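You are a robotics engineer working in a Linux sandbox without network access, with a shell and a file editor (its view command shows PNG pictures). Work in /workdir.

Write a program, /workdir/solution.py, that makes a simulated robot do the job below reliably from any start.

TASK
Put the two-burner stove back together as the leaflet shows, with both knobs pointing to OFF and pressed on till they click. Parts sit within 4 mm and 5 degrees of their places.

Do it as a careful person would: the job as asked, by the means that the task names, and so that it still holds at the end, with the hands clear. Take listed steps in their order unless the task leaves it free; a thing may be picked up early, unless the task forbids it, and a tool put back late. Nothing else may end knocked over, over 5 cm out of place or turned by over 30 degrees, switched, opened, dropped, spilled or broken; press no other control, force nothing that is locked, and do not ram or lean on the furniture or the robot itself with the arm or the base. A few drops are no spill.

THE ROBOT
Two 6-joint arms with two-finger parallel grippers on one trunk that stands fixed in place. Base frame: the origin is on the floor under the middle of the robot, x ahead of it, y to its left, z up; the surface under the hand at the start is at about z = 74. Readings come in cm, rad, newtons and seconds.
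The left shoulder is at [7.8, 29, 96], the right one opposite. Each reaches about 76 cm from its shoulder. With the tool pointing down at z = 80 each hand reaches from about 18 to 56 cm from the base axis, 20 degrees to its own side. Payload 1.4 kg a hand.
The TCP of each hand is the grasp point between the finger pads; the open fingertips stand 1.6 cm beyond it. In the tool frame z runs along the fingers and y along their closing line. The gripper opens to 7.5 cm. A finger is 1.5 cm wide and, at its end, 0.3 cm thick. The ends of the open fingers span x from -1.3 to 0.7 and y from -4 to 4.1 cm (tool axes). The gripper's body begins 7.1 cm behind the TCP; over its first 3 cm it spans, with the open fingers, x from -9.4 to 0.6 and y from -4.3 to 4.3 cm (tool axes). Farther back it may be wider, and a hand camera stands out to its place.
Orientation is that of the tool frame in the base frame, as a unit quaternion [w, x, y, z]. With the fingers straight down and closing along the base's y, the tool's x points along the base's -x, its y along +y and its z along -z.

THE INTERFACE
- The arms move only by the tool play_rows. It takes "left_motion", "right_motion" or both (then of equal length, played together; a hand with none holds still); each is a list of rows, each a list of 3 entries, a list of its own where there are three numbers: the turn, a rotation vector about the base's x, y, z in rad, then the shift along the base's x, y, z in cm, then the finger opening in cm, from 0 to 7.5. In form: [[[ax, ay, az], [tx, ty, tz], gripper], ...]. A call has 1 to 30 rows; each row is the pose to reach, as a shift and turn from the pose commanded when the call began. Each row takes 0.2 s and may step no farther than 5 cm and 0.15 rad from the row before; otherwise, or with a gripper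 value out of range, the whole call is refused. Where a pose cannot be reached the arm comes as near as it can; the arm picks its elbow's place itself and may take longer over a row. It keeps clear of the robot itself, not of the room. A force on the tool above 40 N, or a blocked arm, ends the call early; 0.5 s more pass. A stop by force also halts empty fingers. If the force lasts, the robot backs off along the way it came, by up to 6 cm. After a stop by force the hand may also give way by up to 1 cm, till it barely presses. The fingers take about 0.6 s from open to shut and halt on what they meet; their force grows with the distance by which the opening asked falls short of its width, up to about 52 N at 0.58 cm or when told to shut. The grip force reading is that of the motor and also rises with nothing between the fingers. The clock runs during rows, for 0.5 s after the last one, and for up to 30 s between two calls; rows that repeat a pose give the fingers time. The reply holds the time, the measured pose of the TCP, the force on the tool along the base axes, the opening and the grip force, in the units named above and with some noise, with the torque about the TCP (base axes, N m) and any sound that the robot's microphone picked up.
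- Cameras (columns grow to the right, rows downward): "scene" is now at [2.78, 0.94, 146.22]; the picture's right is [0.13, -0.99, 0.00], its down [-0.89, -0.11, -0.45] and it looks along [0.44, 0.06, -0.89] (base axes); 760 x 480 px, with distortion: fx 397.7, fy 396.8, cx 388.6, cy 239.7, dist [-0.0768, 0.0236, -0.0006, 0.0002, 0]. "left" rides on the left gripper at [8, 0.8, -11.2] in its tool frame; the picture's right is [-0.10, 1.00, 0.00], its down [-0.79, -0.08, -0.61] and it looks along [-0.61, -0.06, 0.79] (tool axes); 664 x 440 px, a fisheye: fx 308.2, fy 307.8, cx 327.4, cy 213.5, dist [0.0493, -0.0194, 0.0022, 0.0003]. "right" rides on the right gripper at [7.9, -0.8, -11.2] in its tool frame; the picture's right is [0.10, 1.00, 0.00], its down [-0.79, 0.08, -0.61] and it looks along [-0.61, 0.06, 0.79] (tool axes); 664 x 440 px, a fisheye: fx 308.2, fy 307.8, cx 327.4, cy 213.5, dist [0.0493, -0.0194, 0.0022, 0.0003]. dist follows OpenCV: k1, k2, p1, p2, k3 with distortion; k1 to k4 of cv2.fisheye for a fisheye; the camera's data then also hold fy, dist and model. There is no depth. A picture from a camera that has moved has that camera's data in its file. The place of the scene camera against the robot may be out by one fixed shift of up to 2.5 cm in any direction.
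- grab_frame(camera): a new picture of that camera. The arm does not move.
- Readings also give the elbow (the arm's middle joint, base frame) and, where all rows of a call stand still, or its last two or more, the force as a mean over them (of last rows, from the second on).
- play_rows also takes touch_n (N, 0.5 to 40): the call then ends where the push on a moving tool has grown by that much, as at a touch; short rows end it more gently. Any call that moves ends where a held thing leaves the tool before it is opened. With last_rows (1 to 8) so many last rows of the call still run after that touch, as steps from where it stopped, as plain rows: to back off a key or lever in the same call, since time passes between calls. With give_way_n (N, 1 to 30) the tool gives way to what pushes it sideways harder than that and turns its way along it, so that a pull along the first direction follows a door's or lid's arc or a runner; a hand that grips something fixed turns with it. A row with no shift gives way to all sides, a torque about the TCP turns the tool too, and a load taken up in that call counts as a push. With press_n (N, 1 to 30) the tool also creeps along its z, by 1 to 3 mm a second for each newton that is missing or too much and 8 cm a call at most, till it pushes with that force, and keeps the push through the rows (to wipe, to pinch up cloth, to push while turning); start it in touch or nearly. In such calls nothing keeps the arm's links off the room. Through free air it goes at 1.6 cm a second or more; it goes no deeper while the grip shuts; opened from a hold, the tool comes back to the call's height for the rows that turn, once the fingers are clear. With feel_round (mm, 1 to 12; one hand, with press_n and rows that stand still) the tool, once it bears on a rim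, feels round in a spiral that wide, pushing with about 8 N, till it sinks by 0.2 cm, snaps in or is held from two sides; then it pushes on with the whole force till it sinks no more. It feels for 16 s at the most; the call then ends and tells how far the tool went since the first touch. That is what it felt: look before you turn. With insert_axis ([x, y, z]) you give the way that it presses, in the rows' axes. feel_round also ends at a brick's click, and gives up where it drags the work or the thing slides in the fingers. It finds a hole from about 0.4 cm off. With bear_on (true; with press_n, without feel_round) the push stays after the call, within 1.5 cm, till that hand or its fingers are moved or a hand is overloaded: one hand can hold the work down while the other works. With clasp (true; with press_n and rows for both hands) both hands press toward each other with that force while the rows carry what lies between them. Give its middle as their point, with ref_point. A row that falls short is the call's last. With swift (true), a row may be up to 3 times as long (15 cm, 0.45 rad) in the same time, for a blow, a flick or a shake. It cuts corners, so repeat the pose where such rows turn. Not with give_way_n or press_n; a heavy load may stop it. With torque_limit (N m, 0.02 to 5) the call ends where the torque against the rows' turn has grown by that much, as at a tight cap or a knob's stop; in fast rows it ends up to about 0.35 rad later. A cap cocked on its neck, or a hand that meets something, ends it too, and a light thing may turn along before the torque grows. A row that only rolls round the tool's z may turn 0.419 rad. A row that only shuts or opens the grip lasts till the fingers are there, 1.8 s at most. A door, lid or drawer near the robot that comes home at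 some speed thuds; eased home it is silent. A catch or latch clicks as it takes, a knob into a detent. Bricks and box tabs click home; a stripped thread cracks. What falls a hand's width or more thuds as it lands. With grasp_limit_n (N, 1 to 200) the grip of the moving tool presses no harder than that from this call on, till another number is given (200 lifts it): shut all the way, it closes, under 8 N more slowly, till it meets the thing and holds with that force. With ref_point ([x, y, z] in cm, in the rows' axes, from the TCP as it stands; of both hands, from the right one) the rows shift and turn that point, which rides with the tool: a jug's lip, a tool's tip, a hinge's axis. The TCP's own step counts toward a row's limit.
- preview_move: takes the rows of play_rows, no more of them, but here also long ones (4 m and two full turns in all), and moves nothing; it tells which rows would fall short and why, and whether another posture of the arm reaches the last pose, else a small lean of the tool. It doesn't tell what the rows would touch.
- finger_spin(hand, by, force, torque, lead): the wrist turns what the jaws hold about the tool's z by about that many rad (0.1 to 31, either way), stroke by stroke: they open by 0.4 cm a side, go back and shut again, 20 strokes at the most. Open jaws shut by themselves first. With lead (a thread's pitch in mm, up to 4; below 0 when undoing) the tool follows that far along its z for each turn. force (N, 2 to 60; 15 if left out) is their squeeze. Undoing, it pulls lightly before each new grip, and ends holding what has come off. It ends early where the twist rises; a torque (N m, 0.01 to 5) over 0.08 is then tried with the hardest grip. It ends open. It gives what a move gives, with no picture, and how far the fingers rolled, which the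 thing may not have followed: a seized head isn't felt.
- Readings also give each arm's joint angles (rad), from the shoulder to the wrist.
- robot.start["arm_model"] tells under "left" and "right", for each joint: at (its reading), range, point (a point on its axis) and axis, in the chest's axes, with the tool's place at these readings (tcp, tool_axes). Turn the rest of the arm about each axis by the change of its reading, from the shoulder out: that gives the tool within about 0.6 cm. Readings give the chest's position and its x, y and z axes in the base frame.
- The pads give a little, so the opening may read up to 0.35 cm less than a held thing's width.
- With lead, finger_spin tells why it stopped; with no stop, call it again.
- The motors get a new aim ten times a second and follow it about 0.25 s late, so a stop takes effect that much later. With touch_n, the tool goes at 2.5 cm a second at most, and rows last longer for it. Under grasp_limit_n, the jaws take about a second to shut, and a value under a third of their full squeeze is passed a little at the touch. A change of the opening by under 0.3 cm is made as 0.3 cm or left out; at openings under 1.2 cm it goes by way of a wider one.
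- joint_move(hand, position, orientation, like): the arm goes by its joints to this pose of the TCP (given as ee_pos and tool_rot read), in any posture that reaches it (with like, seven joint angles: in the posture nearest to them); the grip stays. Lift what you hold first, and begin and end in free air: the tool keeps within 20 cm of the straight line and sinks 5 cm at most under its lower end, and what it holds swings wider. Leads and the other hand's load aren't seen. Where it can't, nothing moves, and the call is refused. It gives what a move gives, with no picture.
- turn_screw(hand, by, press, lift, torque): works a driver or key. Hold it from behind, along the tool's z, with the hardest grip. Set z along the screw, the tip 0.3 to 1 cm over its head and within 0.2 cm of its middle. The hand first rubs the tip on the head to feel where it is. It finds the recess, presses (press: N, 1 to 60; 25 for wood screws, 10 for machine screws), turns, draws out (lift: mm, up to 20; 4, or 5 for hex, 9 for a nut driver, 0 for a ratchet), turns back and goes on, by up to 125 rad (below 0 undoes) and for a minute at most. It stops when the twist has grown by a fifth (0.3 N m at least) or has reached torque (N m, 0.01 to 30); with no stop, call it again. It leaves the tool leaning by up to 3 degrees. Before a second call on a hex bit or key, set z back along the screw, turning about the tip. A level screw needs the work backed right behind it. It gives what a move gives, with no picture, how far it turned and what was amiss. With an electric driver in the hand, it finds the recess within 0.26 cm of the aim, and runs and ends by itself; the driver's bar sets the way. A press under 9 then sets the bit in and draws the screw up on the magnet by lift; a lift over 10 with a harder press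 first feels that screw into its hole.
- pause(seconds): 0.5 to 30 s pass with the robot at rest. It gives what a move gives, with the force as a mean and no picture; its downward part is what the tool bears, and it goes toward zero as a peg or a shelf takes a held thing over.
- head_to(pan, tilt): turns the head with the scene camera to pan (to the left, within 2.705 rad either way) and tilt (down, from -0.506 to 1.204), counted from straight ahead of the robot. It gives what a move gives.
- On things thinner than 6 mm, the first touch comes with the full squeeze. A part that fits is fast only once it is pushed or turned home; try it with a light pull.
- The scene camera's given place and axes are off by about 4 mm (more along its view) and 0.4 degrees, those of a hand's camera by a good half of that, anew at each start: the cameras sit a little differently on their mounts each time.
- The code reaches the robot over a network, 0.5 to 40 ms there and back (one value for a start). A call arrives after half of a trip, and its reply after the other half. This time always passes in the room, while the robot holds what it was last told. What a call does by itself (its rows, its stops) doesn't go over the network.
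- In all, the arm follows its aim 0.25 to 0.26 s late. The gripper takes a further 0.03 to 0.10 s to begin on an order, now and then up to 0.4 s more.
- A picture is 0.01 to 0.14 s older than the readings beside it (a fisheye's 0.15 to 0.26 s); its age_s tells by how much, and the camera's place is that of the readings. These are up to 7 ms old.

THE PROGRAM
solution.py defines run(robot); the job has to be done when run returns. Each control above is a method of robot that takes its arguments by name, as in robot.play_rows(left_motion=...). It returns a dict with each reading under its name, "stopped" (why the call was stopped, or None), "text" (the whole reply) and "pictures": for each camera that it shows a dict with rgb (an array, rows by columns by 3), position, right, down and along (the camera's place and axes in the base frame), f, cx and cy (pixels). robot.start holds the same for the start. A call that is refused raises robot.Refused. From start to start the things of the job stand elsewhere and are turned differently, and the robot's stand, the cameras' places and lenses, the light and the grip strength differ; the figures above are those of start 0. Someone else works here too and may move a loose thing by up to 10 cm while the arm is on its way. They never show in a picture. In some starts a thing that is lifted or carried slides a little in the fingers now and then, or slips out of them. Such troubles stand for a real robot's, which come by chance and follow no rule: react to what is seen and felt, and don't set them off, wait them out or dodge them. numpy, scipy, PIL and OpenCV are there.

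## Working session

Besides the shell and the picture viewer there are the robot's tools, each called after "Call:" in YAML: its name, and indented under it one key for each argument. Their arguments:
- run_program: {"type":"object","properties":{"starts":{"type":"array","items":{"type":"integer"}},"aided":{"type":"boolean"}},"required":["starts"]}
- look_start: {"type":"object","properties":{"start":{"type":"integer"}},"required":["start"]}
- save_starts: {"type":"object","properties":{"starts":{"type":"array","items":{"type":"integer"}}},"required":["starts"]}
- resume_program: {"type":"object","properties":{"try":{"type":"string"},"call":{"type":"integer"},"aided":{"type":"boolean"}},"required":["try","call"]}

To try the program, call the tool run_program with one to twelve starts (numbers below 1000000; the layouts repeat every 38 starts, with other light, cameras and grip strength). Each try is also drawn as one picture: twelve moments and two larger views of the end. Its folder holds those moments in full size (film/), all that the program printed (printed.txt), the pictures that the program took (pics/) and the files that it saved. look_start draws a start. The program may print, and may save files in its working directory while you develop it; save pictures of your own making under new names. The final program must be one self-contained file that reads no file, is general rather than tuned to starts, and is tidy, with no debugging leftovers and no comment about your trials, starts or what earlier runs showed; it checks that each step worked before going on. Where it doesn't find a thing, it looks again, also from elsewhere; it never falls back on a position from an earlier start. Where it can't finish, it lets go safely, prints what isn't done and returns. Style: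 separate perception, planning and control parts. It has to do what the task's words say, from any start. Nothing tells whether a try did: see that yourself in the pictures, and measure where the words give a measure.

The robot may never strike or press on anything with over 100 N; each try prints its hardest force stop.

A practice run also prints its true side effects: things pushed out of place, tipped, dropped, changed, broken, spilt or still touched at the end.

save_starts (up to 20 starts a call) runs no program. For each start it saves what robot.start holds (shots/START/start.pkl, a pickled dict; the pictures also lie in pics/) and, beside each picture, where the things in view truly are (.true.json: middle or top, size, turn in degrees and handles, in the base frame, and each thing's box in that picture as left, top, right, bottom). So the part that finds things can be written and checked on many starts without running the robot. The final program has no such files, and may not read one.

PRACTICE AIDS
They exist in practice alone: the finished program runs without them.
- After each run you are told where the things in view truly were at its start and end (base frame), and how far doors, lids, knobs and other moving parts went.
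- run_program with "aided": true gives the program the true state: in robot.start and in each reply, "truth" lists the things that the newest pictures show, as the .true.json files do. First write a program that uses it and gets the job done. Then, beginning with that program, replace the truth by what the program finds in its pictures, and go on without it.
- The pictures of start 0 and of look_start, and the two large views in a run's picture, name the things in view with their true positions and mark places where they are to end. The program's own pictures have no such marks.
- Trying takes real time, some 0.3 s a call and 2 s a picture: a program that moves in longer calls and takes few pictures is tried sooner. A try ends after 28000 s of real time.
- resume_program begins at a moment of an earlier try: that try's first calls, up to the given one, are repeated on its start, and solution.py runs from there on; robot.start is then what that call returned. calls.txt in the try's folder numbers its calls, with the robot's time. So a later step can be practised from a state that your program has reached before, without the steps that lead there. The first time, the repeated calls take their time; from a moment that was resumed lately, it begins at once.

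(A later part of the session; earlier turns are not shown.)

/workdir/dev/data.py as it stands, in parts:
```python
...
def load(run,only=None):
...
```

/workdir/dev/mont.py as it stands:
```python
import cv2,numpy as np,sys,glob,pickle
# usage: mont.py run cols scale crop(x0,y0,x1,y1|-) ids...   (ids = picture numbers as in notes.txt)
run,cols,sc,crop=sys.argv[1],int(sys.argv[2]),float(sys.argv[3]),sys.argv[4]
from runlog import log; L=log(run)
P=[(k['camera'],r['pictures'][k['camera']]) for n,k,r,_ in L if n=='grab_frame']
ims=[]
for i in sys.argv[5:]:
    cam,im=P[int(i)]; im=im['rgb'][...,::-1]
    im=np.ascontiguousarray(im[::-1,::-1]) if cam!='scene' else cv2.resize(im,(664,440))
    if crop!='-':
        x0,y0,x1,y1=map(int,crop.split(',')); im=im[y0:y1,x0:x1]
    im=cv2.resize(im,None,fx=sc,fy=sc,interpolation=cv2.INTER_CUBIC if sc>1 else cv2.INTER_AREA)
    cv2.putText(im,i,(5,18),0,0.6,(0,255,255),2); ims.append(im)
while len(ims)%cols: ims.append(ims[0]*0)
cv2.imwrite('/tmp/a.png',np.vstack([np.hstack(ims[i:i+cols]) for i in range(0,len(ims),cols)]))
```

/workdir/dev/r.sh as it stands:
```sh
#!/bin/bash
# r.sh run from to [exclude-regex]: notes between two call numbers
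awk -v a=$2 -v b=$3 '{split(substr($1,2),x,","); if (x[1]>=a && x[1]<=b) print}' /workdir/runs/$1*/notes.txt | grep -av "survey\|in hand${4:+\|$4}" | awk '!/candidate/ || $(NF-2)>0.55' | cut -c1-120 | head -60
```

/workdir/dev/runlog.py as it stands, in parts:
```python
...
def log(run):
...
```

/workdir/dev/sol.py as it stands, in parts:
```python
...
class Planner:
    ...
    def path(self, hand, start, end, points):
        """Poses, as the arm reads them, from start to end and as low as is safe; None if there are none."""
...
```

```bash
cd /workdir/dev; cat src/2_perception.py
```

```text
# ======================================================================================
# Perception
# ======================================================================================

GAMMA = 2.2
LEAST_SCORE = {PAN: 0.45, SUPPORT: 0.6, KNOB: 0.5, CAP["left"]: 0.5, CAP["right"]: 0.5}


def sample(image, pixels):
    u, v = pixels[..., 0].astype(np.float32), pixels[..., 1].astype(np.float32)
    return cv2.remap(image, u, v, cv2.INTER_LINEAR, borderMode=cv2.BORDER_REPLICATE)


class View:
    """One picture with its lens and the camera's pose."""

    def __init__(self, picture):
        rgb = picture["rgb"].astype(np.float32)
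        self.image = cv2.GaussianBlur(rgb, (0, 0), 0.7)
        self.light = cv2.GaussianBlur(255 * (rgb / 255) ** GAMMA, (0, 0), 0.6)
        self.focal = np.array([picture["f"], picture.get("fy", picture["f"])])
        self.centre = np.array([picture["cx"], picture["cy"]])
        self.distortion = np.array(picture.get("dist", np.zeros(5)), float)
        self.fisheye = picture.get("model") == "fisheye"
        axes = np.array([picture["right"], picture["down"], picture["along"]], float).T
        self.camera = pose(picture["position"], Rotation.from_matrix(axes).as_matrix())
        self.usable = np.zeros(rgb.shape[:2], np.uint8)
        self.usable[3:-3, 3:-3] = 1
        if self.fisheye:
            v, u = np.indices(self.usable.shape)
            self.usable[np.hypot(u - self.centre[0], v - self.centre[1]) > 1.07 * self.focal[0]] = 0

    @property
    def eye(self):
        return self.camera[:3, 3]

    def project(self, points):
        x, y, z = np.moveaxis((points - self.eye) @ self.camera[:3, :3], -1, 0)
        k = self.distortion
        if self.fisheye:
            radius = np.hypot(x, y) + 1e-9
            angle = np.arctan2(radius, z)
            scale = angle * np.polyval(np.r_[k[3::-1], 1], np.minimum(angle ** 2, 2.5)) / radius
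            return np.stack([x * scale, y * scale], -1) * self.focal + self.centre
        x, y = x / np.maximum(z, 1e-3), y / np.maximum(z, 1e-3)
        square = np.minimum(x * x + y * y, 2.5)
        scale = np.polyval([k[4], k[1], k[0], 1], square) + 2 * (k[2] * y + k[3] * x)
        return np.stack([x * scale + k[3] * square, y * scale + k[2] * square], -1) * self.focal + self.centre

    def shows(self, pixels):
        u, v = np.moveaxis(np.clip(np.round(pixels), 0, np.array(self.usable.shape[::-1]) - 1).astype(int), -1, 0)
        return self.usable[v, u] > 0

    def leave_out(self, corners, margin=4):
        """Ignore the part of the picture that a convex body covers."""
        rim = np.vstack([corners + (np.roll(corners, 1, 0) - corners) * share for share in (0, 0.33, 0.66)])
        hull = cv2.convexHull(self.project(rim).round().astype(np.int32))
        cv2.fillConvexPoly(self.usable, hull, 0)
        cv2.polylines(self.usable, [hull], True, 0, 2 * margin + 1)


@dataclass
class Sighting:
    pose: np.ndarray
    score: float = 0.0          # share of the visible outline that lies on edges in the picture
    seen: float = 0.0           # share of the outline that is visible
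    covariance: np.ndarray = None

    def merit(self):
        return self.score * min(1, 2 * self.seen)


def visible_outline(view, frame, bodies, blockers):
    """The visible outline of bodies, given as (shape, pose in frame), and its share of the whole."""
    placed = [(shape, frame @ local) for shape, local in bodies]
    pieces, total = [], 0.0
    for index, (shape, place) in enumerate(placed):
        rows = shape.outline(carried(inv(place), view.eye))
        points = carried(place, rows[:, :3])
        keep = view.shows(view.project(points))
        for other, other_place in placed[:index] + placed[index + 1:] + list(blockers):
            local, eye = carried(inv(other_place), points), carried(inv(other_place), view.eye)
            for solid in other.solids[:1] if other is STOVE else other.solids:
                keep &= ~solid.hides(local, eye, 0.1)
        local = bodies[index][1]
        total += rows[:, 10].sum()
        pieces.append(np.c_[carried(local, rows[:, :3]), rows[:, 3:6] @ local[:3, :3].T,
                            rows[:, 6:9] @ local[:3, :3].T, rows[:, 9:]][keep])
    rows = np.vstack(pieces)
    return rows, rows[:, 10].sum() / total


def edges_near(view, rows, frame, reach):
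    """Along each row's normal in the picture: where edges lie (px) and how clear they are."""
    pixels = view.project(carried(frame, rows[:, :3]))
    tangent = view.project(carried(frame, rows[:, :3] + 0.02 * rows[:, 3:6])) - pixels
    tangent /= norm(tangent, axis=1, keepdims=True) + 1e-9
    outward = view.project(carried(frame, rows[:, :3] + 0.02 * rows[:, 6:9])) - pixels
    normal = tangent[:, ::-1] * (1, -1)
    normal *= np.where((outward * normal).sum(1) < 0, -1, 1)[:, None]
    steps = np.arange(-reach - 3, reach + 4.0)
    across = pixels[:, None] + steps[:, None] * normal[:, None]
    profile = np.mean([sample(view.light, across + s * tangent[:, None]) for s in (-1, 0, 1)], axis=0)
    slope = (profile[:, 2:] - profile[:, :-2]) / 2
    size = np.sqrt((slope ** 2).mean(2))
    before, here, after = size[:, :-2], size[:, 1:-1], size[:, 2:]
    peak = (here >= before) & (here > after) & (slope[:, 1:-1].sum(2) * rows[:, 9, None] >= 0)
    offset = steps[2:-2] + np.where(peak, 0.5 * (before - after) / np.minimum(before - 2 * here + after, -1e-6), 0)
    grey = (profile[:, 2:-2].mean(2) / 255 + 1e-4) ** (1 / GAMMA)
    contrast = here / (GAMMA * grey ** (GAMMA - 1)) / (7.6 * grey + 1.5)
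    return pixels, normal, offset, np.where(peak & (contrast > 0.5), contrast ** 2 / (1 + contrast ** 2), 0)


def fit(view, bodies, guess, doubt, blockers=(), pivot=None, reaches=(8, 5, 3, 2, 2), start=None):
    """Move rigidly joined bodies from a guessed pose till their outline lies on the picture's edges.

    doubt is the guess's covariance: three turns about the pivot, then three shifts.
    """
    pivot = guess[:3, 3] if pivot is None else pivot
    prior, frame = inv(doubt), guess if start is None else start
    step = np.r_[turn_of(frame @ inv(guess)), carried(frame @ inv(guess), pivot) - pivot]
    for reach in reaches:
        rows, seen = visible_outline(view, frame, bodies, blockers)
        if len(rows) < 10:
            return Sighting(guess)
        origin, normal, offset, clarity = edges_near(view, rows, frame, reach)
        for width in reach * np.array([0.6, 0.45, 0.35]):
            points = carried(frame, rows[:, :3])
            pixels = view.project(points)
            by_shift = np.stack([((view.project(points + 0.01 * axis) - pixels) * normal).sum(1) / 0.01
                                 for axis in np.eye(3)], 1)
            jacobian = np.c_[np.cross(points - pivot - step[3:], by_shift), by_shift]
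            misses = offset - ((pixels - origin) * normal).sum(1)[:, None]
            matches = clarity * np.exp(-0.5 * (misses / width) ** 2)
            best = np.arange(len(rows)), matches.argmax(1)
            weight = matches[best] * rows[:, 10]
            weighted = jacobian.T * weight / (2 * width) ** 2
            information = weighted @ jacobian + prior
            step = step + np.linalg.solve(information, weighted @ misses[best] - prior @ step)
            frame = pose(pivot + step[3:], turn(step[:3])) @ pose(-pivot) @ guess
    return Sighting(frame, weight.sum() / rows[:, 10].sum(), seen, inv(information))


def fit_from_around(view, bodies, guess, doubt, blockers=(), pivot=None, enough=0.7, sizes=(1,)):
    """Like fit, but also from starts to each side of the guess, unless one is good enough."""
    pivot = guess[:3, 3] if pivot is None else pivot
    best, steps = Sighting(guess), np.linalg.cholesky(doubt).T
    for step in np.vstack([np.zeros(6)] + [sign * size * steps for size in sizes for sign in (1, -1)]):
        start = pose(pivot + step[3:], turn(step[:3])) @ pose(-pivot) @ guess
        sighting = fit(view, bodies, start, doubt, blockers, pivot, (12, 8, 5, 3, 2, 2))
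        best = max(best, sighting, key=lambda option: option.score)
        if best.score > enough:
            break
    return fit(view, bodies, guess, doubt, blockers, pivot, (2, 2), best.pose) if best.score else best


def spread(lean, yaw, shift, rise):
    """A covariance from how far a pose may be out, in degrees and cm."""
    return np.diag([lean * DEG, lean * DEG, yaw * DEG, shift, shift, rise]) ** 2


def alone(shape):
    return [(shape, np.eye(4))]


class TopView:
    """The picture laid onto level planes over a patch of the table, for a search by templates."""

    def __init__(self, view, centre, half, cell):
        self.view, self.cell, self.planes = view, cell, {}
        self.layer = 0.2 if view.fisheye else 0.7       # a low camera needs the planes closer together
        self.grid = np.stack(np.meshgrid(*(c + np.arange(-h, h, cell) for c, h in zip(centre, half)),
                                         indexing="ij"), -1)

    def edges(self, height):
        """Edge direction, as cosine and sine of the doubled angle, weighted by clarity."""
        if height not in self.planes:
            pixels = self.view.project(np.dstack([self.grid, np.full(self.grid.shape[:2], height)]))
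            top = sample(self.view.image, pixels)
            dx, dy = cv2.Sobel(top, -1, 0, 1) / 8, cv2.Sobel(top, -1, 1, 0) / 8
            usable = cv2.erode(self.view.shows(pixels).astype(np.uint8), np.ones((3, 3), np.uint8))
            scale = usable / ((dx * dx + dy * dy).mean(2) + (0.03 * top.mean(2) + 1.5) ** 2)
            self.planes[height] = (dx * dx - dy * dy).mean(2) * scale, (2 * dx * dy).mean(2) * scale
        return self.planes[height]

    def match(self, rows, floor, yaw):
        """How well the level edges among the rows match with their origin at each cell."""
        rows = rows[np.abs(rows[:, 5]) < 0.5]
        rotation, layers = turn(UP * yaw), np.round((floor + rows[:, 2]) / self.layer)
        cells = np.round((rows[:, :3] @ rotation.T)[:, :2] / self.cell).astype(int)
        tangent = rows[:, 3:6] @ rotation.T
        angle, size, score = 2 * np.arctan2(tangent[:, 0], -tangent[:, 1]), np.abs(cells).max(0), 0
        for layer in np.unique(layers):
            share = rows[:, 10] * (layers == layer) / rows[:, 10].sum()
            for plane, wave in zip(self.edges(self.layer * layer), (np.cos, np.sin)):
                kernel = np.zeros(2 * size + 1, np.float32)
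                np.add.at(kernel, tuple((cells + size).T), wave(angle) * share)
                score = score + cv2.filter2D(plane, -1, kernel, borderType=cv2.BORDER_CONSTANT)
        return score

    def candidates(self, shape, floor, yaws, count):
        """The upright poses of a shape that match best, as (match, pose)."""
        rows = shape.outline(UP * 100)
        scores = np.array([self.match(rows, floor, yaw) for yaw in yaws])
        best, found, clear = scores.max(0), [], int(1.5 / self.cell)
        for _ in range(count):
            i, j = np.unravel_index(best.argmax(), best.shape)
            found.append((best[i, j], upright(np.r_[self.grid[i, j], floor], yaws[scores[:, i, j].argmax()])))
            cv2.circle(best, (int(j), int(i)), clear, -1, -1)
        return found


def surface_colour(view, shape, frame):
    """The middling colour of a round part's top, or None if too little of it shows."""
    height = {PAN: 0.1, KNOB: 0.72}.get(shape, shape.height - 0.2)
    pixels = view.project(carried(frame, np.vstack([circle(height, shape.radius * share) for share in (0.5, 0.7)])[:, :3]))
    pixels = pixels[view.shows(pixels)]
    return np.median(sample(view.image, pixels[None])[0], axis=0) + 1 if len(pixels) > 5 else None


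def colour_mismatch(view, shape, frame, grey=None):
    """How unlike its kind a small part's colour is; grey is a drip pan's colour to the same camera."""
    if shape in (PAN, SUPPORT):
        return 0.0
    colour = surface_colour(view, shape, frame)
    if colour is None or ((colour[0] - colour[2]) / colour.sum() > 0.14) != (shape.colour is BRASS):
        return 2.0
    if grey is None:
        return 0.0
    miss = np.log(colour / grey / shape.colour)
    return norm(miss - miss.mean()) * (0.4 if shape.colour is BRASS else 1) + max(abs(miss.mean()) - 0.25, 0)


def trial_yaws(shape):
    return np.arange(0, shape.period, (4 if shape is SUPPORT else 15) * DEG) if shape.period else np.zeros(1)


def find_stove_from_hand(view, expected):
    """The stove in a hand camera's picture while that camera's pose may be out by several degrees."""
    given, found = view.camera, []
    for lean in product((-3 * DEG, 0, 3 * DEG), repeat=2):
        view.camera = nudged(given, np.r_[lean, 0, 0, 0, 0])
        top = TopView(view, expected[:2, 3], STOVE.HALF + 9, 0.3)
        yaws = yaw_of(expected) + np.arange(-6, 7, 1.5) * DEG
        found += [(match, given @ inv(view.camera) @ guess) for match, guess in top.candidates(STOVE, expected[2, 3], yaws, 1)]
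    view.camera = given
    found.sort(key=lambda candidate: -candidate[0])
    return max((fit(view, alone(STOVE), guess, spread(3, 2, 1, 2), reaches=(14, 10, 7, 5, 3, 2, 2))
                for _, guess in found[:5]), key=lambda sighting: sighting.score)


def find_stove_from_above(view):
    """The stove in the scene camera's picture."""
    top = TopView(view, (45, 0), (40, 50), 0.35)
    found = [candidate for height in (78, 80, 82)
             for candidate in top.candidates(STOVE, height, np.arange(-16, 17, 2) * DEG, 2)]
    found.sort(key=lambda candidate: -candidate[0])
    return max((fit(view, alone(STOVE), guess, spread(0.4, 2, 1, 2)) for _, guess in found[:3]),
               key=lambda sighting: sighting.score)


def find_leaflet(view, stove):
    stand = raised(stove, LEAFLET.STAND - STOVE.HEIGHT)
    guesses = [stand @ upright((x, y, 0), yaw * DEG) for x, y, yaw in product(range(15, 28, 2), (-3, 3), (-6, 0, 6))]
    return max((fit(view, alone(LEAFLET), guess, spread(0.1, 3, 2, 0.1), [(STOVE, stove)], reaches=(12, 6, 3, 2))
                for guess in guesses), key=lambda sighting: sighting.score).pose


def find_trays(view, stove):
    """The poses of the trays that show to either side of the stove."""
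    for sign in SIDE.values():
        top = TopView(view, stove[:2, 3] + (3, 43 * sign), (34, 30), 0.35)
        guesses = top.candidates(TRAY, stove[2, 3] - STOVE.HEIGHT, np.arange(-16, 17, 2) * DEG, 2)
        tray = max((fit(view, alone(TRAY), guess, spread(0.2, 3, 1, 0.1), [(STOVE, stove)]) for _, guess in guesses),
                   key=Sighting.merit)
        if tray.score > 0.5:
            yield levelled(tray.pose)


@dataclass(eq=False)
class Part:
    name: str
    shape: object
    side: str                   # of the burner or stem that it belongs to
    seat: np.ndarray            # its place in the stove's frame
    plunge: float               # how far it sinks into or round what takes it
    base: "Part" = None         # the part that it rests on
    pose: np.ndarray = None     # where it was last seen; None if unknown or in a hand
    home: bool = False          # it was felt or heard to go all the way down at its seat
    seated: bool = False        # and was seen to stay there


def parts_in_order():
    """The twelve parts, step by step as the leaflet shows them."""
    stacks = []
    for side, size in (("left", "large"), ("right", "small")):
        def on_burner(height):
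            return pose(np.r_[STOVE.BURNER[side], height])
        cup = Part(f"{size} burner cup", CUP[side], side, on_burner(0.23), 0.95)
        ring = Part(f"{size} flame ring", RING[side], side, on_burner(1.67), 0.6, cup)
        stacks.append([Part(f"{side} drip pan", PAN, side, on_burner(0), 1.2), cup, ring,
                       Part(f"{size} burner cap", CAP[side], side, on_burner(2.85), 0.45, ring),
                       Part(f"{side} pan support", SUPPORT, side, on_burner(0), 1.2),
                       Part(f"{side} knob", KNOB, side, pose(np.r_[STOVE.STEM[side], 0.18]), 1.2)])
    return [part for step in zip(*stacks) for part in step]


@dataclass
class World:
    """What is known of the table, in the frame of the scene camera's first picture, levelled."""
    stove: np.ndarray
    fixtures: list = field(default_factory=list)        # (shape, pose) of trays and leaflet
    parts: list = field(default_factory=parts_in_order)
    misses: list = field(default_factory=list)          # (shape, pose) that a close look didn't bear out
    grey: np.ndarray = None                             # a drip pan's colour to the scene camera, off the stove

    def floor_at(self, point):
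        """The height of the stove's top, a tray's floor or the table under a point."""
        def covers(shape, frame):
            return (np.abs(carried(inv(frame), np.r_[point[:2], 0])[:2]) < shape.HALF).all()
        if covers(STOVE, self.stove):
            return self.stove[2, 3]
        on_tray = any(covers(shape, frame) for shape, frame in self.fixtures if shape is TRAY)
        return self.stove[2, 3] - STOVE.HEIGHT + TRAY.FLOOR * on_tray

    def on_burner(self, frame):
        return any(apart(self.stove @ pose(np.r_[burner, 0]), frame) < 2.5 for burner in STOVE.BURNER.values())

    def things(self, without=None):
        return [(STOVE, self.stove)] + [(part.shape, part.pose) for part in self.parts
                                        if part.pose is not None and part is not without]

    def assembly(self, without=None):
        """The stove and what sits on it, in the stove's frame."""
        return alone(STOVE) + [(part.shape, inv(self.stove) @ part.pose) for part in self.parts
                               if part.seated and part is not without]

    def move_stove(self, frame):
        for part in self.parts:
            if part.seated:
                part.pose = frame @ inv(self.stove) @ part.pose
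        self.stove = frame

    def place_for(self, part):
        """Where a part is to go, in the stove's frame: midway between its seat and what it rests on."""
        place = part.seat.copy()
        if part.base is not None:
            place[:2, 3] += 0.6 * (inv(self.stove) @ part.base.pose - part.base.seat)[:2, 3]
        return place

    def rivals(self, part, frame):
        """The other parts that are believed to be where this one shows."""
        return [other for other in self.parts if other.pose is not None and other is not part
                and apart(other.pose, frame) < (1.0 if other.seated and other.shape is not part.shape else 3.0)]

    def is_free_for(self, part, frame, beyond_doubt=False):
        """Whether a sighting could be this part, rather than a print on the leaflet or another thing."""
        for shape, place in self.fixtures:
            x, y, _ = carried(inv(place), frame[:3, 3])
            if shape is LEAFLET and x > 0 and abs(y) < LEAFLET.HALF + 0.2 * x:
                return False
        return all(beyond_doubt and not other.seated for other in self.rivals(part, frame))


def spots_in(view, top, world, parts, last):
    """The places where any of the parts may show in a scene picture, each as {shape: (worth, pose)}."""
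    floors = (world.stove[2, 3] - STOVE.HEIGHT + TRAY.FLOOR, world.stove[2, 3])
    spots = []
    for shape in dict.fromkeys(part.shape for part in parts):
        known = [last[part] for part in parts if part.shape is shape and part in last]
        guesses = [guess for floor in floors for _, guess in top.candidates(shape, floor, trial_yaws(shape), 12)
                   if abs(world.floor_at(guess[:3, 3]) - floor) < 1 and not world.on_burner(guess)]
        for guess in known + [guess for guess in guesses if world.is_free_for(parts[0], guess)]:
            sighting = fit(view, alone(shape), guess, spread(2, 8, 0.4, 0.2), reaches=(3, 2, 2))
            worth = (sighting.score - LEAST_SCORE.get(shape, 0.3)
                     + 0.08 * any(apart(frame, sighting.pose) < 1.5 for frame in known)
                     - 0.2 * sum(other is shape and apart(frame, sighting.pose) < 2 for other, frame in world.misses)
                     - 0.5 * colour_mismatch(view, shape, sighting.pose, world.grey))
            if worth > 0:
                spot = next((spot for spot in spots for _, frame in spot.values()
                             if apart(frame, sighting.pose) < max(shape.radius, 3)), None)
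                if spot is None:
                    spots.append(spot := {})
                if worth > spot.get(shape, (0,))[0]:
                    spot[shape] = worth, sighting.pose
    return spots


def survey(view, world, wanted):
    """Look for the wanted parts in a scene picture. One that doesn't show elsewhere keeps its last pose."""
    top = TopView(view, world.stove[:2, 3] + (6, 0), (44, 78), 0.2)
    last = {part: part.pose for part in wanted if part.pose is not None}
    for part in wanted:
        part.pose = None
    for group in ([PAN], [SUPPORT], [*RING.values(), *CAP.values(), *CUP.values(), KNOB]):
        parts = [part for part in wanted if part.shape in group]
        spots = spots_in(view, top, world, parts, last)
        worths = np.zeros((len(parts), len(spots)))
        for (i, part), (j, spot) in product(enumerate(parts), enumerate(spots)):
            if part.shape in spot:
                worth, frame = spot[part.shape]
                worths[i, j] = 1 + worth - 1e-4 * apart(last.get(part, world.stove @ part.seat), frame)
        for i, j in zip(*linear_sum_assignment(worths, maximize=True)):
            if worths[i, j] > 0:
                frame = spots[j][parts[i].shape][1]
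                note("survey", parts[i].name, frame[:2, 3], worths[i, j] - 1, np.sort(worths[i])[::-1][:4] - 1)
                parts[i].pose = upright(np.r_[frame[:2, 3], world.floor_at(frame[:3, 3])], yaw_of(frame))
        if world.grey is None:
            greys = [surface_colour(view, PAN, part.pose) for part in parts if part.shape is PAN and part.pose is not None]
            world.grey = np.mean(greys, axis=0) if greys and all(grey is not None for grey in greys) else None
    for part, frame in last.items():
        if part.pose is None or apart(part.pose, frame) < 1.5:
            part.pose = frame


def as_it_lies(frame):
    """A part's pose, levelled unless it clearly leans."""
    return frame if lean_of(frame) > 4.5 * DEG else levelled(frame)


def find_part(view, world, part, around, half=13):
    """A part within half of a point in a hand camera's picture; None if it doesn't show."""
    shape, blockers, doubt = part.shape, world.things(without=part), spread(4, 8, 0.6, 0.5)
    top, table = TopView(view, around[:2], np.full(2, half + shape.radius), 0.15), world.stove[2, 3] - STOVE.HEIGHT
    for floors in (around[2] + np.array([0, 0.7, -0.6]), table + np.array([0.3, 1.5, 6.2, 7.2, 8.2])):
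        guesses = [guess for floor in floors for _, guess in top.candidates(shape, floor, trial_yaws(shape), 3)]
        sightings = [fit(view, alone(shape), guess, doubt, blockers) for guess in guesses]
        for sighting in sorted(sightings, key=Sighting.merit, reverse=True)[:4]:
            sighting = fit_from_around(view, alone(shape), sighting.pose, doubt, blockers, enough=0.55)
            point = sighting.pose[:3, 3]
            note("  candidate", part.name, point, sighting.score, sighting.seen, lean_of(sighting.pose) / DEG)
            if convincing(view, shape, sighting) and -1.2 < point[2] - world.floor_at(point) < 4.5:
                if norm(point - around) < 1.2:
                    return as_it_lies(sighting.pose)
                if (sighting.score > LEAST_SCORE.get(shape, 0.45) + 0.13
                        and world.is_free_for(part, sighting.pose, beyond_doubt=sighting.score > 0.7)):
                    for other in world.rivals(part, sighting.pose):
                        other.pose = None
                    return as_it_lies(sighting.pose)
    return None


def convincing(view, shape, sighting):
    return (sighting.score > LEAST_SCORE.get(shape, 0.45) and sighting.seen > 0.3
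            and colour_mismatch(view, shape, sighting.pose) < 0.5)


def follow_part(view, shape, expected, doubt, blockers=(), pivot=None):
    """A part close to where it is expected; None if it isn't there."""
    sighting = fit_from_around(view, alone(shape), expected, doubt, blockers, pivot, sizes=(1, 2))
    note("  follow", type(shape).__name__, gap(expected, sighting.pose) * KK, sighting.score, sighting.seen)
    return sighting.pose if convincing(view, shape, sighting) else None


def see_seated(view, world, part):
    """A part's pose if a hand camera's picture agrees with its being in its seat, else None."""
    seat = world.stove @ part.seat
    seen = follow_part(view, part.shape, seat, spread(3, 3, 0.3, 0.05), world.things(without=part))
    if seen is None:
        return None
    miss = gap(seat, seen)
    note("  seat", part.name, miss * KK)
    askew = part.shape.period and abs(miss[2]) > 4 * DEG
    return seen if norm(miss[3:5]) < 0.38 and norm(miss[:2]) < 4.5 * DEG and not askew else None


def shows_in_place(view, world, part):
    """Whether a scene picture shows a part where it is known to be."""
    sighting = fit(view, alone(part.shape), part.pose, spread(2, 3, 0.3, 0.05), world.things(without=part), reaches=(3, 2, 2))
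    note("  final", part.name, sighting.score, sighting.seen, gap(part.pose, sighting.pose) * KK)
    return sighting.score > 0.3 and apart(sighting.pose, part.pose) < 0.6
```

```bash
cd /workdir/dev; cp -r src src_v5; cat tail.py; cat runlog.py; cat /tmp/j.py; ls /workdir; ls /workdir/runs 2>/dev/null | tail -30
```

```text
# ---------------- DEV TAIL ----------------
import pickle, traceback, time
KK = np.r_[[1 / DEG] * 3, 1, 1, 1]
np.set_printoptions(precision=2, suppress=True, linewidth=200)
_LOG, _OUT, _TRUTH = [], [], {}
def note(*a):
    _OUT.append(f"[{len(_LOG)},{sum(e[0]=='grab_frame' for e in _LOG)-1}] " + " ".join(f"{x:.2f}" if isinstance(x, (float, np.floating)) else str(x) for x in a))
class _Rec:
    def __init__(s, r): s.r = r; s.start = r.start; s.Refused = r.Refused
    def __getattr__(s, n):
        def f(**k):
            r = getattr(s.r, n)(**k); _LOG.append((n, k, dict(r, pictures={c: {a: b for a, b in p.items() if a != 'rgb'} for c, p in (r.get('pictures') or {}).items()}), None))
            for t in r.get('truth') or []:
                if t['name'] in ('two-burner stove', 'stove leaflet') or 'tray' in t['name']: continue
                old = _TRUTH.setdefault(t['name'], [])
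                if n == 'grab_frame' and not any(np.allclose(o, t['centre'], atol=.3) for o in old):
                    if len(_LOG) > 30: note('      T', t['name'], t['centre'], t.get('tilt'))
                    old.append(t['centre'])
            extra = [l for l in r.get('text', '').split('\n') if any(w in l.lower() for w in ('sound', 'heard', 'click', 'thud', 'reach', 'slid', 'left the'))]
            extra = [l for l in extra if l != r.get('stopped')]
            if r.get('stopped') or extra: note('   !!', n, (r.get('stopped') or '').split(';')[0], extra)
            return r
        return f
_run = run
def run(robot):
    try: _run(_Rec(robot))
    except Exception: print(traceback.format_exc()[-1500:])
    finally:
        note('cpu', time.process_time())
        open('notes.txt', 'w').write('\n'.join(_OUT) + '\n'); pickle.dump(_LOG, open('log.pkl', 'wb'))
import pickle,glob,cv2,numpy as np
def log(run):
    d=glob.glob(f'/workdir/runs/{run}*')[0] if not glob.glob(f'/workdir/runs/{run}') else f'/workdir/runs/{run}'
    L=pickle.load(open(d+'/log.pkl','rb')); F=sorted(glob.glob(d+'/pics/*.png'),key=lambda f:int(f.split('/')[-1].split('_')[0]))[3:]
    class Lazy(dict):
        def __missing__(s,k): return cv2.imread(s['file'])[...,::-1]
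    i=0
    for n,k,r,_ in L:
        if n=='grab_frame':
            p=r['pictures'][k['camera']]; r['pictures'][k['camera']]=Lazy(p,file=F[i]); i+=1
    return L
import sys; sys.path.insert(0,'/workdir/dev')
from data import *
run,h,a,b=sys.argv[1],sys.argv[2],int(sys.argv[3]),int(sys.argv[4])
for i,(n,k,r,_) in enumerate(log(run)):
    if a<=i<b and h+'_ee_pos' in r:
        T=rpose(r,h); m=k.get(h+'_motion')
        print(i,n,len(m or []),np.array(r[h+'_ee_pos']),np.array(r[h+'_joint angles']),'ik',solve_arm(h,T)[0],np.array(r[h+'_contact_force']))
dev
pics
runs
shots
solution.py
start0
019_start22
019_start25
019_start4
019_start53
019_start6
019_start8
020_start1
020_start12
020_start13
020_start16
020_start17
020_start18
020_start19
020_start20
020_start5
020_start7
020_start8
020_start9
022_start21
022_start23
022_start24
022_start38
022_start39
022_start40
022_start41
022_start45
022_start48
022_start49
022_start52
022_start9
```

```bash
cd /workdir/dev; python /tmp/j.py 022_start23 left 54 66; python /tmp/j.py 022_start45 right 92 106; ./r.sh 022_start23 40 70; cat data.py
```

```text
54 pause 0 [31.67  3.11 81.52] [1.14 1.09 0.   1.21 1.34 2.51 0.53] ik [-1.14  1.09  1.21  1.35  2.51 -0.53] [-0.7  1.2  1.4]
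56 play_rows 1 [31.67  3.16 81.69] [1.14 1.08 0.   1.22 1.34 2.51 0.53] ik [-1.14  1.08  1.22  1.34  2.51 -0.53] [ 0.2 -4.6 -2.5]
57 play_rows 1 [31.65  3.19 81.78] [1.14 1.08 0.   1.22 1.34 2.51 0.52] ik [-1.14  1.08  1.23  1.34  2.51 -0.52] [ 0.7 -5.1 -0.7]
58 play_rows 3 [29.89  2.34 83.54] [1.19 1.07 0.   1.19 1.45 2.5  0.58] ik [-1.19  1.06  1.19  1.45  2.5  -0.58] [ 1.7 -3.4 -1.2]
59 play_rows 6 [27.73  4.72 86.56] [1.22 0.9  0.   1.39 1.45 2.48 0.62] ik [-1.22  0.9   1.39  1.45  2.49 -0.62] [ 0.4 -4.1 -1. ]
60 pause 0 [27.73  4.72 86.56] [1.22 0.9  0.   1.39 1.45 2.48 0.62] ik [-1.22  0.9   1.39  1.45  2.49 -0.62] [ 1.3 -4.3 -1.5]
62 play_rows 30 [26.01  6.84 91.62] [1.24 0.72 0.   1.49 1.53 2.47 0.65] ik [-1.24  0.72  1.5   1.53  2.47 -0.65] [-1.4  3.3  0.9]
63 play_rows 30 [26.09  6.98 91.96] [1.24 0.71 0.   1.5  1.53 2.47 0.64] ik [-1.24  0.7   1.5   1.53  2.47 -0.64] [ 0.5 -4.  -0.7]
64 play_rows 30 [26.15  7.02 92.27] [1.23 0.7  0.   1.5  1.53 2.47 0.63] ik [-1.24  0.7   1.5   1.53  2.47 -0.63] [-0.7  2.9 -0.8]
65 play_rows 30 [26.14  7.16 92.57] [1.23 0.68 0.   1.51 1.53 2.47 0.62] ik [-1.24  0.68  1.51  1.53  2.47 -0.63] [ 0.5 -3.3 -2. ]
92 play_rows 7 [ 37.56 -25.93  77.86] [0.47 1.   0.   1.52 1.15 2.41 0.63] ik [0.47 1.   1.52 1.15 0.73 0.63] [1.1 2.8 1.6]
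93 play_rows 6 [ 37.62 -26.29  77.87] [0.46 1.   0.   1.53 1.14 2.42 0.62] ik [0.46 1.   1.53 1.14 0.73 0.62] [-0.3  2.   2.3]
94 pause 0 [ 37.63 -26.29  77.88] [0.46 1.   0.   1.53 1.14 2.42 0.62] ik [0.46 1.   1.53 1.13 0.73 0.62] [0.2 3.1 1. ]
96 play_rows 6 [ 37.59 -26.33  77.83] [0.46 1.   0.   1.54 1.13 2.42 0.63] ik [0.46 1.   1.54 1.13 0.72 0.63] [0.8 3.5 0.8]
97 play_rows 6 [ 38.13 -27.96  76.95] [0.42 0.98 0.   1.59 1.02 2.45 0.55] ik [0.42 0.98 1.6  1.01 0.69 0.55] [-3.4  5.2  9.3]
98 play_rows 1 [ 38.17 -27.96  76.85] [0.42 0.98 0.   1.6  1.   2.45 0.55] ik [0.42 0.98 1.6  1.   0.69 0.55] [-3.   5.4  8.7]
99 play_rows 1 [ 38.2  -27.96  76.9 ] [0.42 0.98 0.   1.59 1.01 2.45 0.55] ik [0.42 0.98 1.6  1.01 0.69 0.55] [-4.3  2.6 11. ]
100 play_rows 2 [ 38.06 -27.26  77.61] [0.44 0.99 0.   1.55 1.09 2.44 0.6 ] ik [0.44 0.99 1.55 1.09 0.7  0.6 ] [-0.2 -4.5  4.9]
101 play_rows 3 [ 37.46 -27.31  80.27] [0.45 0.93 0.   1.56 1.17 2.44 0.6 ] ik [0.45 0.93 1.57 1.17 0.7  0.6 ] [-1.3 -1.6 -0.2]
102 play_rows 26 [ 36.59 -27.57  93.74] [0.45 0.64 0.   1.49 1.53 2.44 0.6 ] ik [0.45 0.63 1.5  1.53 0.7  0.6 ] [-4.  -1.4  0.9]
103 play_rows 18 [ 36.6  -27.67  93.97] [0.45 0.63 0.   1.49 1.53 2.44 0.59] ik [0.45 0.62 1.5  1.53 0.7  0.59] [-0.6  0.7 -0.6]
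104 play_rows 21 [ 36.63 -27.7   94.19] [0.45 0.62 0.   1.49 1.53 2.44 0.59] ik [0.44 0.62 1.49 1.53 0.71 0.59] [ 3.9  3.5 -1.1]
105 play_rows 17 [ 36.55 -27.84  94.58] [0.44 0.6  0.   1.5  1.53 2.44 0.58] ik [0.44 0.6  1.5  1.53 0.7  0.58] [ 1.6  0.8 -0.9]
[40,10]   grip width 0.45 0.40
[43,11]       T drip pan [30.2, 48.1, 77.5] 5
[43,11]   follow Pan [-3.99 -2.19  1.63 -0.23  0.11 -0.71] 0.72 0.82
[47,12]       T drip pan [36.2, 11.1, 88.5] 1
[47,12]   follow Pan [-0.3   0.36 -0.62  0.12 -0.04 -0.07] 0.71 0.81
[47,12]   stove [-0.02 -0.45 -0.21  0.13 -0.03  0.13] 0.82 0.39
[50,13]       T drip pan [38.1, 9.1, 82.4] 1
[50,13]   follow Pan [-0.12  0.22  0.16 -0.04  0.   -0.02] 0.74 0.82
[50,13]   stove [ 0.07 -0.19 -0.   -0.01 -0.05  0.07] 0.68 0.26
[50,13]   servo [ 0.53 -0.43 -0.65  0.15 -0.05  0.08]
[53,14]   follow Pan [-0.18  0.04 -0.07 -0.   -0.02  0.  ] 0.71 0.81
[53,14]   stove [-0.02 -0.08  0.    0.03  0.03  0.01] 0.71 0.25
[53,14]   servo [-0.03 -0.36 -0.28 -0.    0.01  0.09]
[56,15]       T drip pan [38.3, 9.2, 80.8] 0
[56,15]   follow Pan [ 0.07 -0.16  0.16 -0.    0.04 -0.  ] 0.64 0.82
[56,15]   stove [-0.04 -0.   -0.02  0.02  0.   -0.01] 0.57 0.32
[56,15]   down [ 0.39 -0.38 -0.34  0.07  0.16  0.03] [-0.7, 1.2, 1.4]
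[62,16]   stove [ 0.1   0.03  0.1   0.07  0.12 -0.05] 0.73 0.48
[62,16]   follow Pan [-0.03 -0.07 -0.01  0.07  0.13  0.  ] 0.56 0.68
[62,16]   seat left drip pan [-0.03 -0.07 -0.01  0.07  0.13  0.  ]
[62,16] == right drip pan right final cost 1.69 tilt 56.00 w 0.40 0.00 yaws -90.00 -29.78
[63,16]    !! play_rows  ['left hand out of reach, approached as far as the arm can: row 7 (row 7: joint 4 at its end (1
[64,16]    !! play_rows  ['left hand out of reach, approached as far as the arm can: row 1 (row 1: joint 4 at its end (1
[65,16]    !! play_rows  ['left hand out of reach, approached as far as the arm can: row 1 (row 1: joint 4 at its end (1
[66,16]    !! play_rows  ['left hand out of reach, approached as far as the arm can: row 1 (row 1: joint 4 at its end (1
[67,16]    !! play_rows  ['left hand out of reach, approached as far as the arm can: row 1 (row 1: joint 4 at its end (1
[68,16]    !! play_rows  ['left hand out of reach, approached as far as the arm can: row 1 (row 1: joint 4 at its end (1
[68,16] cpu 47.46
import pickle,glob,numpy as np,cv2
from sol import *
NAMES={'drip pan':PAN,'large burner cup':CUP['left'],'small burner cup':CUP['right'],'large flame ring':RING['left'],'small flame ring':RING['right'],'large burner cap':CAP['left'],'small burner cap':CAP['right'],'pan support':SUPPORT,'stove knob':KNOB}
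def rpose(r,h):
    q=r[h+'_tool_rot']; return pose(r[h+'_ee_pos'],Rotation.from_quat([q[1],q[2],q[3],q[0]]).as_matrix())
from runlog import log
def load(run,only=None):
    L=log(run); out=[]; last=None
    for name,k,r,cmd in L:
        if 'left_ee_pos' in r: last=r
        if name=='grab_frame':
            if only is not None and len(out) not in only: out.append(None); continue
            v=View(r['pictures'][k['camera']]); v.rgb=r['pictures'][k['camera']]['rgb']; v.cam=k['camera']; v.read=last; v.truth=r.get('truth')
            if v.cam!='scene': v.tool=rpose(last,v.cam); v.g=last[v.cam+'_gripper_width']
            out.append(v)
    return out
def tpose(t):
    if t['name']=='two-burner stove':
        T=upright(np.r_[t['centre'][:2],80.2],(t['yaw']+90)*DEG); return T@pose((-.9,0,0))
    return upright(np.r_[t['centre'][:2],t.get('foot_top_z',[t['centre'][2]-t.get('size',[0,0,0])[2]/2])[0]],(t.get('yaw',0)+90)*DEG)
def draw(v,bodies,T,sc=2,im=None,col=(255,0,255),blockers=()):
    if im is None: im=cv2.resize(v.rgb,None,fx=sc,fy=sc,interpolation=cv2.INTER_CUBIC)
    rows,_=visible_outline(v,T,bodies,blockers)
    for p in v.project(carried(T,rows[:,:3])): cv2.circle(im,tuple(((p+.5)*sc-.5).round().astype(int)),1,col,-1)
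    return im
```

```bash
cd /workdir/dev; ./r.sh 022_start45 84 104; python mont.py 022_start45 2 1 - 21 22; grep -h "at it" ../runs/022_*/notes.txt | head -0; python - <<'E'
import sys; sys.path.insert(0,'/workdir/dev')
from data import *
L=log('022_start45')
for i in (91,95):
    n,k,r,_=L[i]
    print(n,[(t['name'],t['centre'],t.get('tilt'),t.get('yaw'),t.get('size')) for t in r['truth']])
E
```

```text
[88,20]   stove [ 0.01 -0.02  0.04 -0.04  0.06 -0.05] 0.63 0.38
[88,20]   follow Pan [-0.03 -0.02  0.    0.11 -0.    0.02] 0.62 0.86
[88,20]   seat left drip pan [-0.03 -0.02  0.    0.11 -0.    0.02]
[88,20] == right drip pan right final cost 1.80 tilt 56.00 w 0.40 0.00 yaws -90.01 -29.12
[92,21]   candidate right drip pan [ 37.3  -36.09  75.43] 0.63 0.85 0.69
[92,21]   seen [ 0.    0.    0.    0.1   0.09 -0.06]
[96,22]   follow Pan [-0.72 -0.09 -0.   -0.06 -0.1  -0.01] 0.59 0.86
[96,22]   seen [ 0.    0.    0.    0.04 -0.01 -0.07]
[98,22]   at it [ 0.54 -1.13  0.87  0.55  0.58  0.58]
[99,22]   grip width 0.00 0.40
[99,22] SETBACK the fingers have missed it 0.00
[103,22]    !! play_rows  ['right hand out of reach, approached as far as the arm can: row 9 (row 9: joint 4 at its end 
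[104,22]    !! play_rows  ['right hand out of reach, approached as far as the arm can: row 1 (row 1: joint 4 at its end 
grab_frame [('two-burner stove', [41.1, 11.6, 77.7], 0, -89.0, [47.0, 28.8, 7.4]), ('drip pan', [43.3, 23.7, 80.8], 0, -17.0, [14.4, 14.4, 1.2]), ('large burner cup', [59.6, -23.1, 75.4], 0, 0.0, [5.8, 5.8, 2.1]), ('large flame ring', [52.4, 44.1, 75.2], 0, -90.0, [6.0, 6.0, 1.7]), ('large burner cap', [43.2, -20.1, 75.0], 0, -90.0, [6.2, 6.2, 1.2]), ('pan support', [57.0, 59.8, 77.0], 0, -90.0, [17.0, 17.0, 5.2]), ('drip pan', [38.2, -36.0, 75.0], 0, -90.0, [14.4, 14.4, 1.2]), ('small burner cup', [60.9, 40.5, 75.4], 0, -15.0, [4.6, 4.6, 2.1]), ('small flame ring', [51.7, -18.6, 75.2], 0, 134.0, [4.8, 4.8, 1.7]), ('small burner cap', [42.5, 46.8, 75.0], 0, -156.0, [5.0, 5.0, 1.2]), ('pan support', [57.0, -35.8, 77.0], 0, -90.0, [17.0, 17.0, 5.2]), ('stove knob', [31.8, 46.2, 75.5], 0, -137.0, [3.6, 3.4, 2.3]), ('stove knob', [34.0, -23.1, 75.5], 0, -103.0, [3.6, 3.4, 2.3]), ('blue stove tray', [48.0, -30.5, 74.6], 0, -90.0, [32.0, 39.0, 1.2]), ('green stove tray', [48.0, 54.5, 74.6], 0, -90.0, [32.0, 39.0, 1.2])]
grab_frame [('two-burner stove', [41.1, 11.6, 77.7], 0, -89.0, [47.0, 28.8, 7.4]), ('drip pan', [43.3, 23.7, 80.8], 0, -17.0, [14.4, 14.4, 1.2]), ('large burner cup', [59.6, -23.1, 75.4], 0, 0.0, [5.8, 5.8, 2.1]), ('large flame ring', [52.4, 44.1, 75.2], 0, -90.0, [6.0, 6.0, 1.7]), ('large burner cap', [43.2, -20.1, 75.0], 0, -90.0, [6.2, 6.2, 1.2]), ('pan support', [57.0, 59.8, 77.0], 0, -90.0, [17.0, 17.0, 5.2]), ('drip pan', [38.2, -36.0, 75.0], 0, -90.0, [14.4, 14.4, 1.2]), ('small burner cup', [60.9, 40.5, 75.4], 0, -15.0, [4.6, 4.6, 2.1]), ('small flame ring', [51.7, -18.6, 75.2], 0, 134.0, [4.8, 4.8, 1.7]), ('small burner cap', [42.5,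 46.8, 75.0], 0, -156.0, [5.0, 5.0, 1.2]), ('pan support', [57.0, -35.8, 77.0], 0, -90.0, [17.0, 17.0, 5.2]), ('stove knob', [31.8, 46.2, 75.5], 0, -137.0, [3.6, 3.4, 2.3]), ('stove knob', [34.0, -23.1, 75.5], 0, -103.0, [3.6, 3.4, 2.3]), ('blue stove tray', [48.0, -30.5, 74.6], 0, -90.0, [32.0, 39.0, 1.2]), ('green stove tray', [48.0, 54.5, 74.6], 0, -90.0, [32.0, 39.0, 1.2])]
```

View /tmp/a.png

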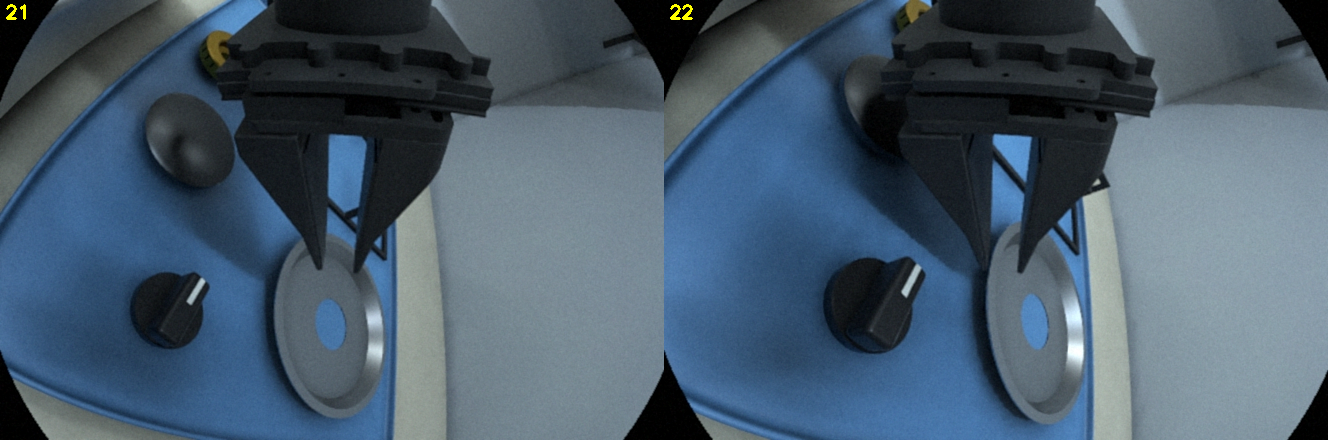

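```bash
cd /workdir/dev; python - <<'E'
import sys; sys.path.insert(0,'/workdir/dev')
from data import *
import re,glob,os
L=log('022_start45')
for i in range(92,102):
    n,k,r,_=L[i]
    if 'right_ee_pos' in r: print(i,n,np.array(r['right_ee_pos']),np.array(r['right_contact_force']),np.array(r['right_ft_torque']),r['stopped'])
print()
# all pan approaches
for d in sorted(glob.glob('/workdir/runs/02[02]_*')):
    lines=open(d+'/notes.txt').read().split('\n'); L=pickle.load(open(d+'/log.pkl','rb'))
    cur=None
    for l in lines:
        if '==' in l: cur=l
        if 'at it' in l and 'drip pan' in cur:
            c=int(l[1:].split(',')[0])-1; h=cur.split()[5]
            r=L[c][2]; r0=L[c-1][2]
            print(os.path.basename(d),h,cur.split('yaws')[1].split()[0],l.split('at it')[1],np.array(r[h+'_contact_force'])-r0[h+'_contact_force'],np.array(r[h+'_ft_torque'])-r0[h+'_ft_torque'])
E
```

```text
92 play_rows [ 37.56 -25.93  77.86] [1.1 2.8 1.6] [ 0.04  0.03 -0.01] None
93 play_rows [ 37.62 -26.29  77.87] [-0.3  2.   2.3] [ 0.04  0.06 -0.03] None
94 pause [ 37.63 -26.29  77.88] [0.2 3.1 1. ] [ 0.02  0.02 -0.02] None
96 play_rows [ 37.59 -26.33  77.83] [0.8 3.5 0.8] [ 0.   -0.01 -0.01] None
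97 play_rows [ 38.13 -27.96  76.95] [-3.4  5.2  9.3] [ 0.06 -0.02 -0.07] None
98 play_rows [ 38.17 -27.96  76.85] [-3.   5.4  8.7] [ 0.04  0.01 -0.03] None
99 play_rows [ 38.2  -27.96  76.9 ] [-4.3  2.6 11. ] [ 0.05 -0.01  0.  ] None
100 play_rows [ 38.06 -27.26  77.61] [-0.2 -4.5  4.9] [ 0.06 -0.01  0.06] None
101 play_rows [ 37.46 -27.31  80.27] [-1.3 -1.6 -0.2] [ 0.   -0.05  0.03] None

020_start1 left 91.98  [ 0.07 -0.    0.07 -0.04  0.02 -0.05] [0.  1.3 0.1] [-0.05  0.02 -0.07]
020_start1 right -90.14  [-0.13 -0.07  0.33 -0.06 -0.01  0.07] [-1.1 -0.6 -1.4] [0.02 0.04 0.02]
020_start12 left 89.99  [ 0.35 -0.04  0.12  0.03 -0.04  0.02] [0.7 0.1 0.9] [0.03 0.   0.  ]
020_start12 right 45.00  [ 0.    0.07 -0.1  -0.12  0.11 -0.1 ] [ 0.4 -3.6 -2.4] [-0.07  0.03  0.  ]
020_start13 left 105.01  [ 0.02 -0.32  0.05  0.06 -0.09  0.07] [ 2.3 -1.  -0.5] [ 0.02  0.02 -0.04]
020_start13 left 44.89  [-0.13 -0.35 -0.03  0.14 -0.06  0.33] [-3.2  3.1  2.9] [0.01 0.01 0.  ]
020_start13 left -74.96  [ 0.04 -0.01 -0.04  0.04 -0.08 -0.05] [-1.  -1.7  0.3] [0.03 0.06 0.  ]
020_start13 right -90.05  [ 0.2   0.35  0.15  0.04 -0.03  0.07] [-0.4 -0.3  0.1] [0.02 0.01 0.  ]
020_start16 left 90.30  [-0.16  0.02  0.   -0.03 -0.    0.04] [0.1 0.7 0.3] [ 0.01  0.07 -0.06]
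020_start16 right -89.88  [-0.18  0.31  0.35 -0.02 -0.12 -0.04] [ 2.  -1.1 -2. ] [ 0.04  0.05 -0.01]
020_start17 left 90.00  [ 0.25  0.04 -0.07 -0.01  0.02 -0.02] [-0.2  0.6  0.7] [-0.02 -0.02 -0.02]
020_start17 left -42.52  [ 0.19 -0.09  0.06 -0.01  0.05  0.08] [0.6 1.3 0.7] [-0.04  0.    0.  ]
020_start17 left -56.62  [-0.04  0.08 -0.11  0.02  0.03 -0.06] [-0.6 -0.3  0.8] [0.05 0.   0.03]
020_start17 right -105.00  [-0.32  0.01  0.11 -0.05  0.03 -0.02] [ 0.2  0.6 -1.6] [-0.01  0.03  0.02]
020_start18 left 71.70  [ 0.15 -0.36 -0.12  0.02  0.07  0.05] [1.4 0.4 0.4] [ 0.02 -0.01 -0.04]
020_start18 right -105.32  [-0.21  0.03  0.18 -0.    0.03 -0.06] [-3.7 -1.4  1.8] [ 0.   -0.05 -0.01]
020_start19 left 89.97  [-0.08 -0.03 -0.25  0.07  0.01 -0.09] [-1.3 -0.3  0.5] [0.01 0.   0.03]
020_start19 right -90.00  [ 0.02  0.16  0.    0.09 -0.05 -0.03] [ 0.  -0.4  0.1] [-0.02  0.   -0.01]
020_start20 left -14.98  [-0.35 -0.12  0.19 -0.02  0.01  0.05] [-4.   3.5  2.3] [0.12 0.09 0.01]
020_start20 right 74.98  [ 0.04  0.37 -0.26 -0.11 -0.04  0.22] [-1.9  2.2  3.9] [-0.07 -0.04 -0.04]
020_start5 left -31.35  [-0.66  0.04  0.28 -0.07 -0.06  0.05] [-1.8  1.   2.1] [-0.04  0.03  0.04]
020_start5 right 45.00  [ 0.06 -0.13 -0.09 -0.04 -0.09  0.04] [ 0.5 -0.5  1.3] [ 0.02  0.01 -0.03]
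020_start7 left 105.01  [ 0.18  0.14  0.11 -0.1   0.06  0.05] [ 0.4 -0.6 -0.9] [0.03 0.   0.03]
020_start7 right 60.00  [-0.06  0.09 -0.18  0.15 -0.12  0.11] [0.1 2.  2.8] [-0.05  0.    0.  ]
020_start8 left 89.99  [ 0.39  0.07 -0.06  0.03  0.03  0.13] [ 0.5 -1.1  0.9] [ 0.05  0.02 -0.01]
020_start8 right -74.98  [ 0.03 -0.12  0.02 -0.11  0.02 -0.11] [-0.5 -1.2 -1.8] [-0.02  0.01 -0.02]
020_start9 left 99.94  [-0.03  0.1   0.24 -0.01  0.05 -0.04] [-1.9  0.4  0. ] [ 0.02 -0.02  0.04]
020_start9 right 46.94  [ 0.58  0.29 -0.38 -0.03 -0.    0.12] [-0.7 -2.1  0.8] [-0.02 -0.05  0.01]
022_start21 left 90.00  [ 0.26  0.03  0.16  0.03 -0.06 -0.06] [-3.4  0.6  1.6] [ 0.02 -0.02  0.  ]
022_start21 right -75.00  [-0.2   0.24  0.12  0.01 -0.11  0.01] [0.5 0.4 0.2] [-0.02  0.   -0.03]
022_start23 left 90.01  [ 0.07 -0.16  0.26  0.16 -0.    0.03] [ 0.6 -0.2 -0.6] [-0.02  0.    0.02]Traceback (most recent call last):
  File "<stdin>", line 18, in <module>
KeyError: 'right_contact_force'
```

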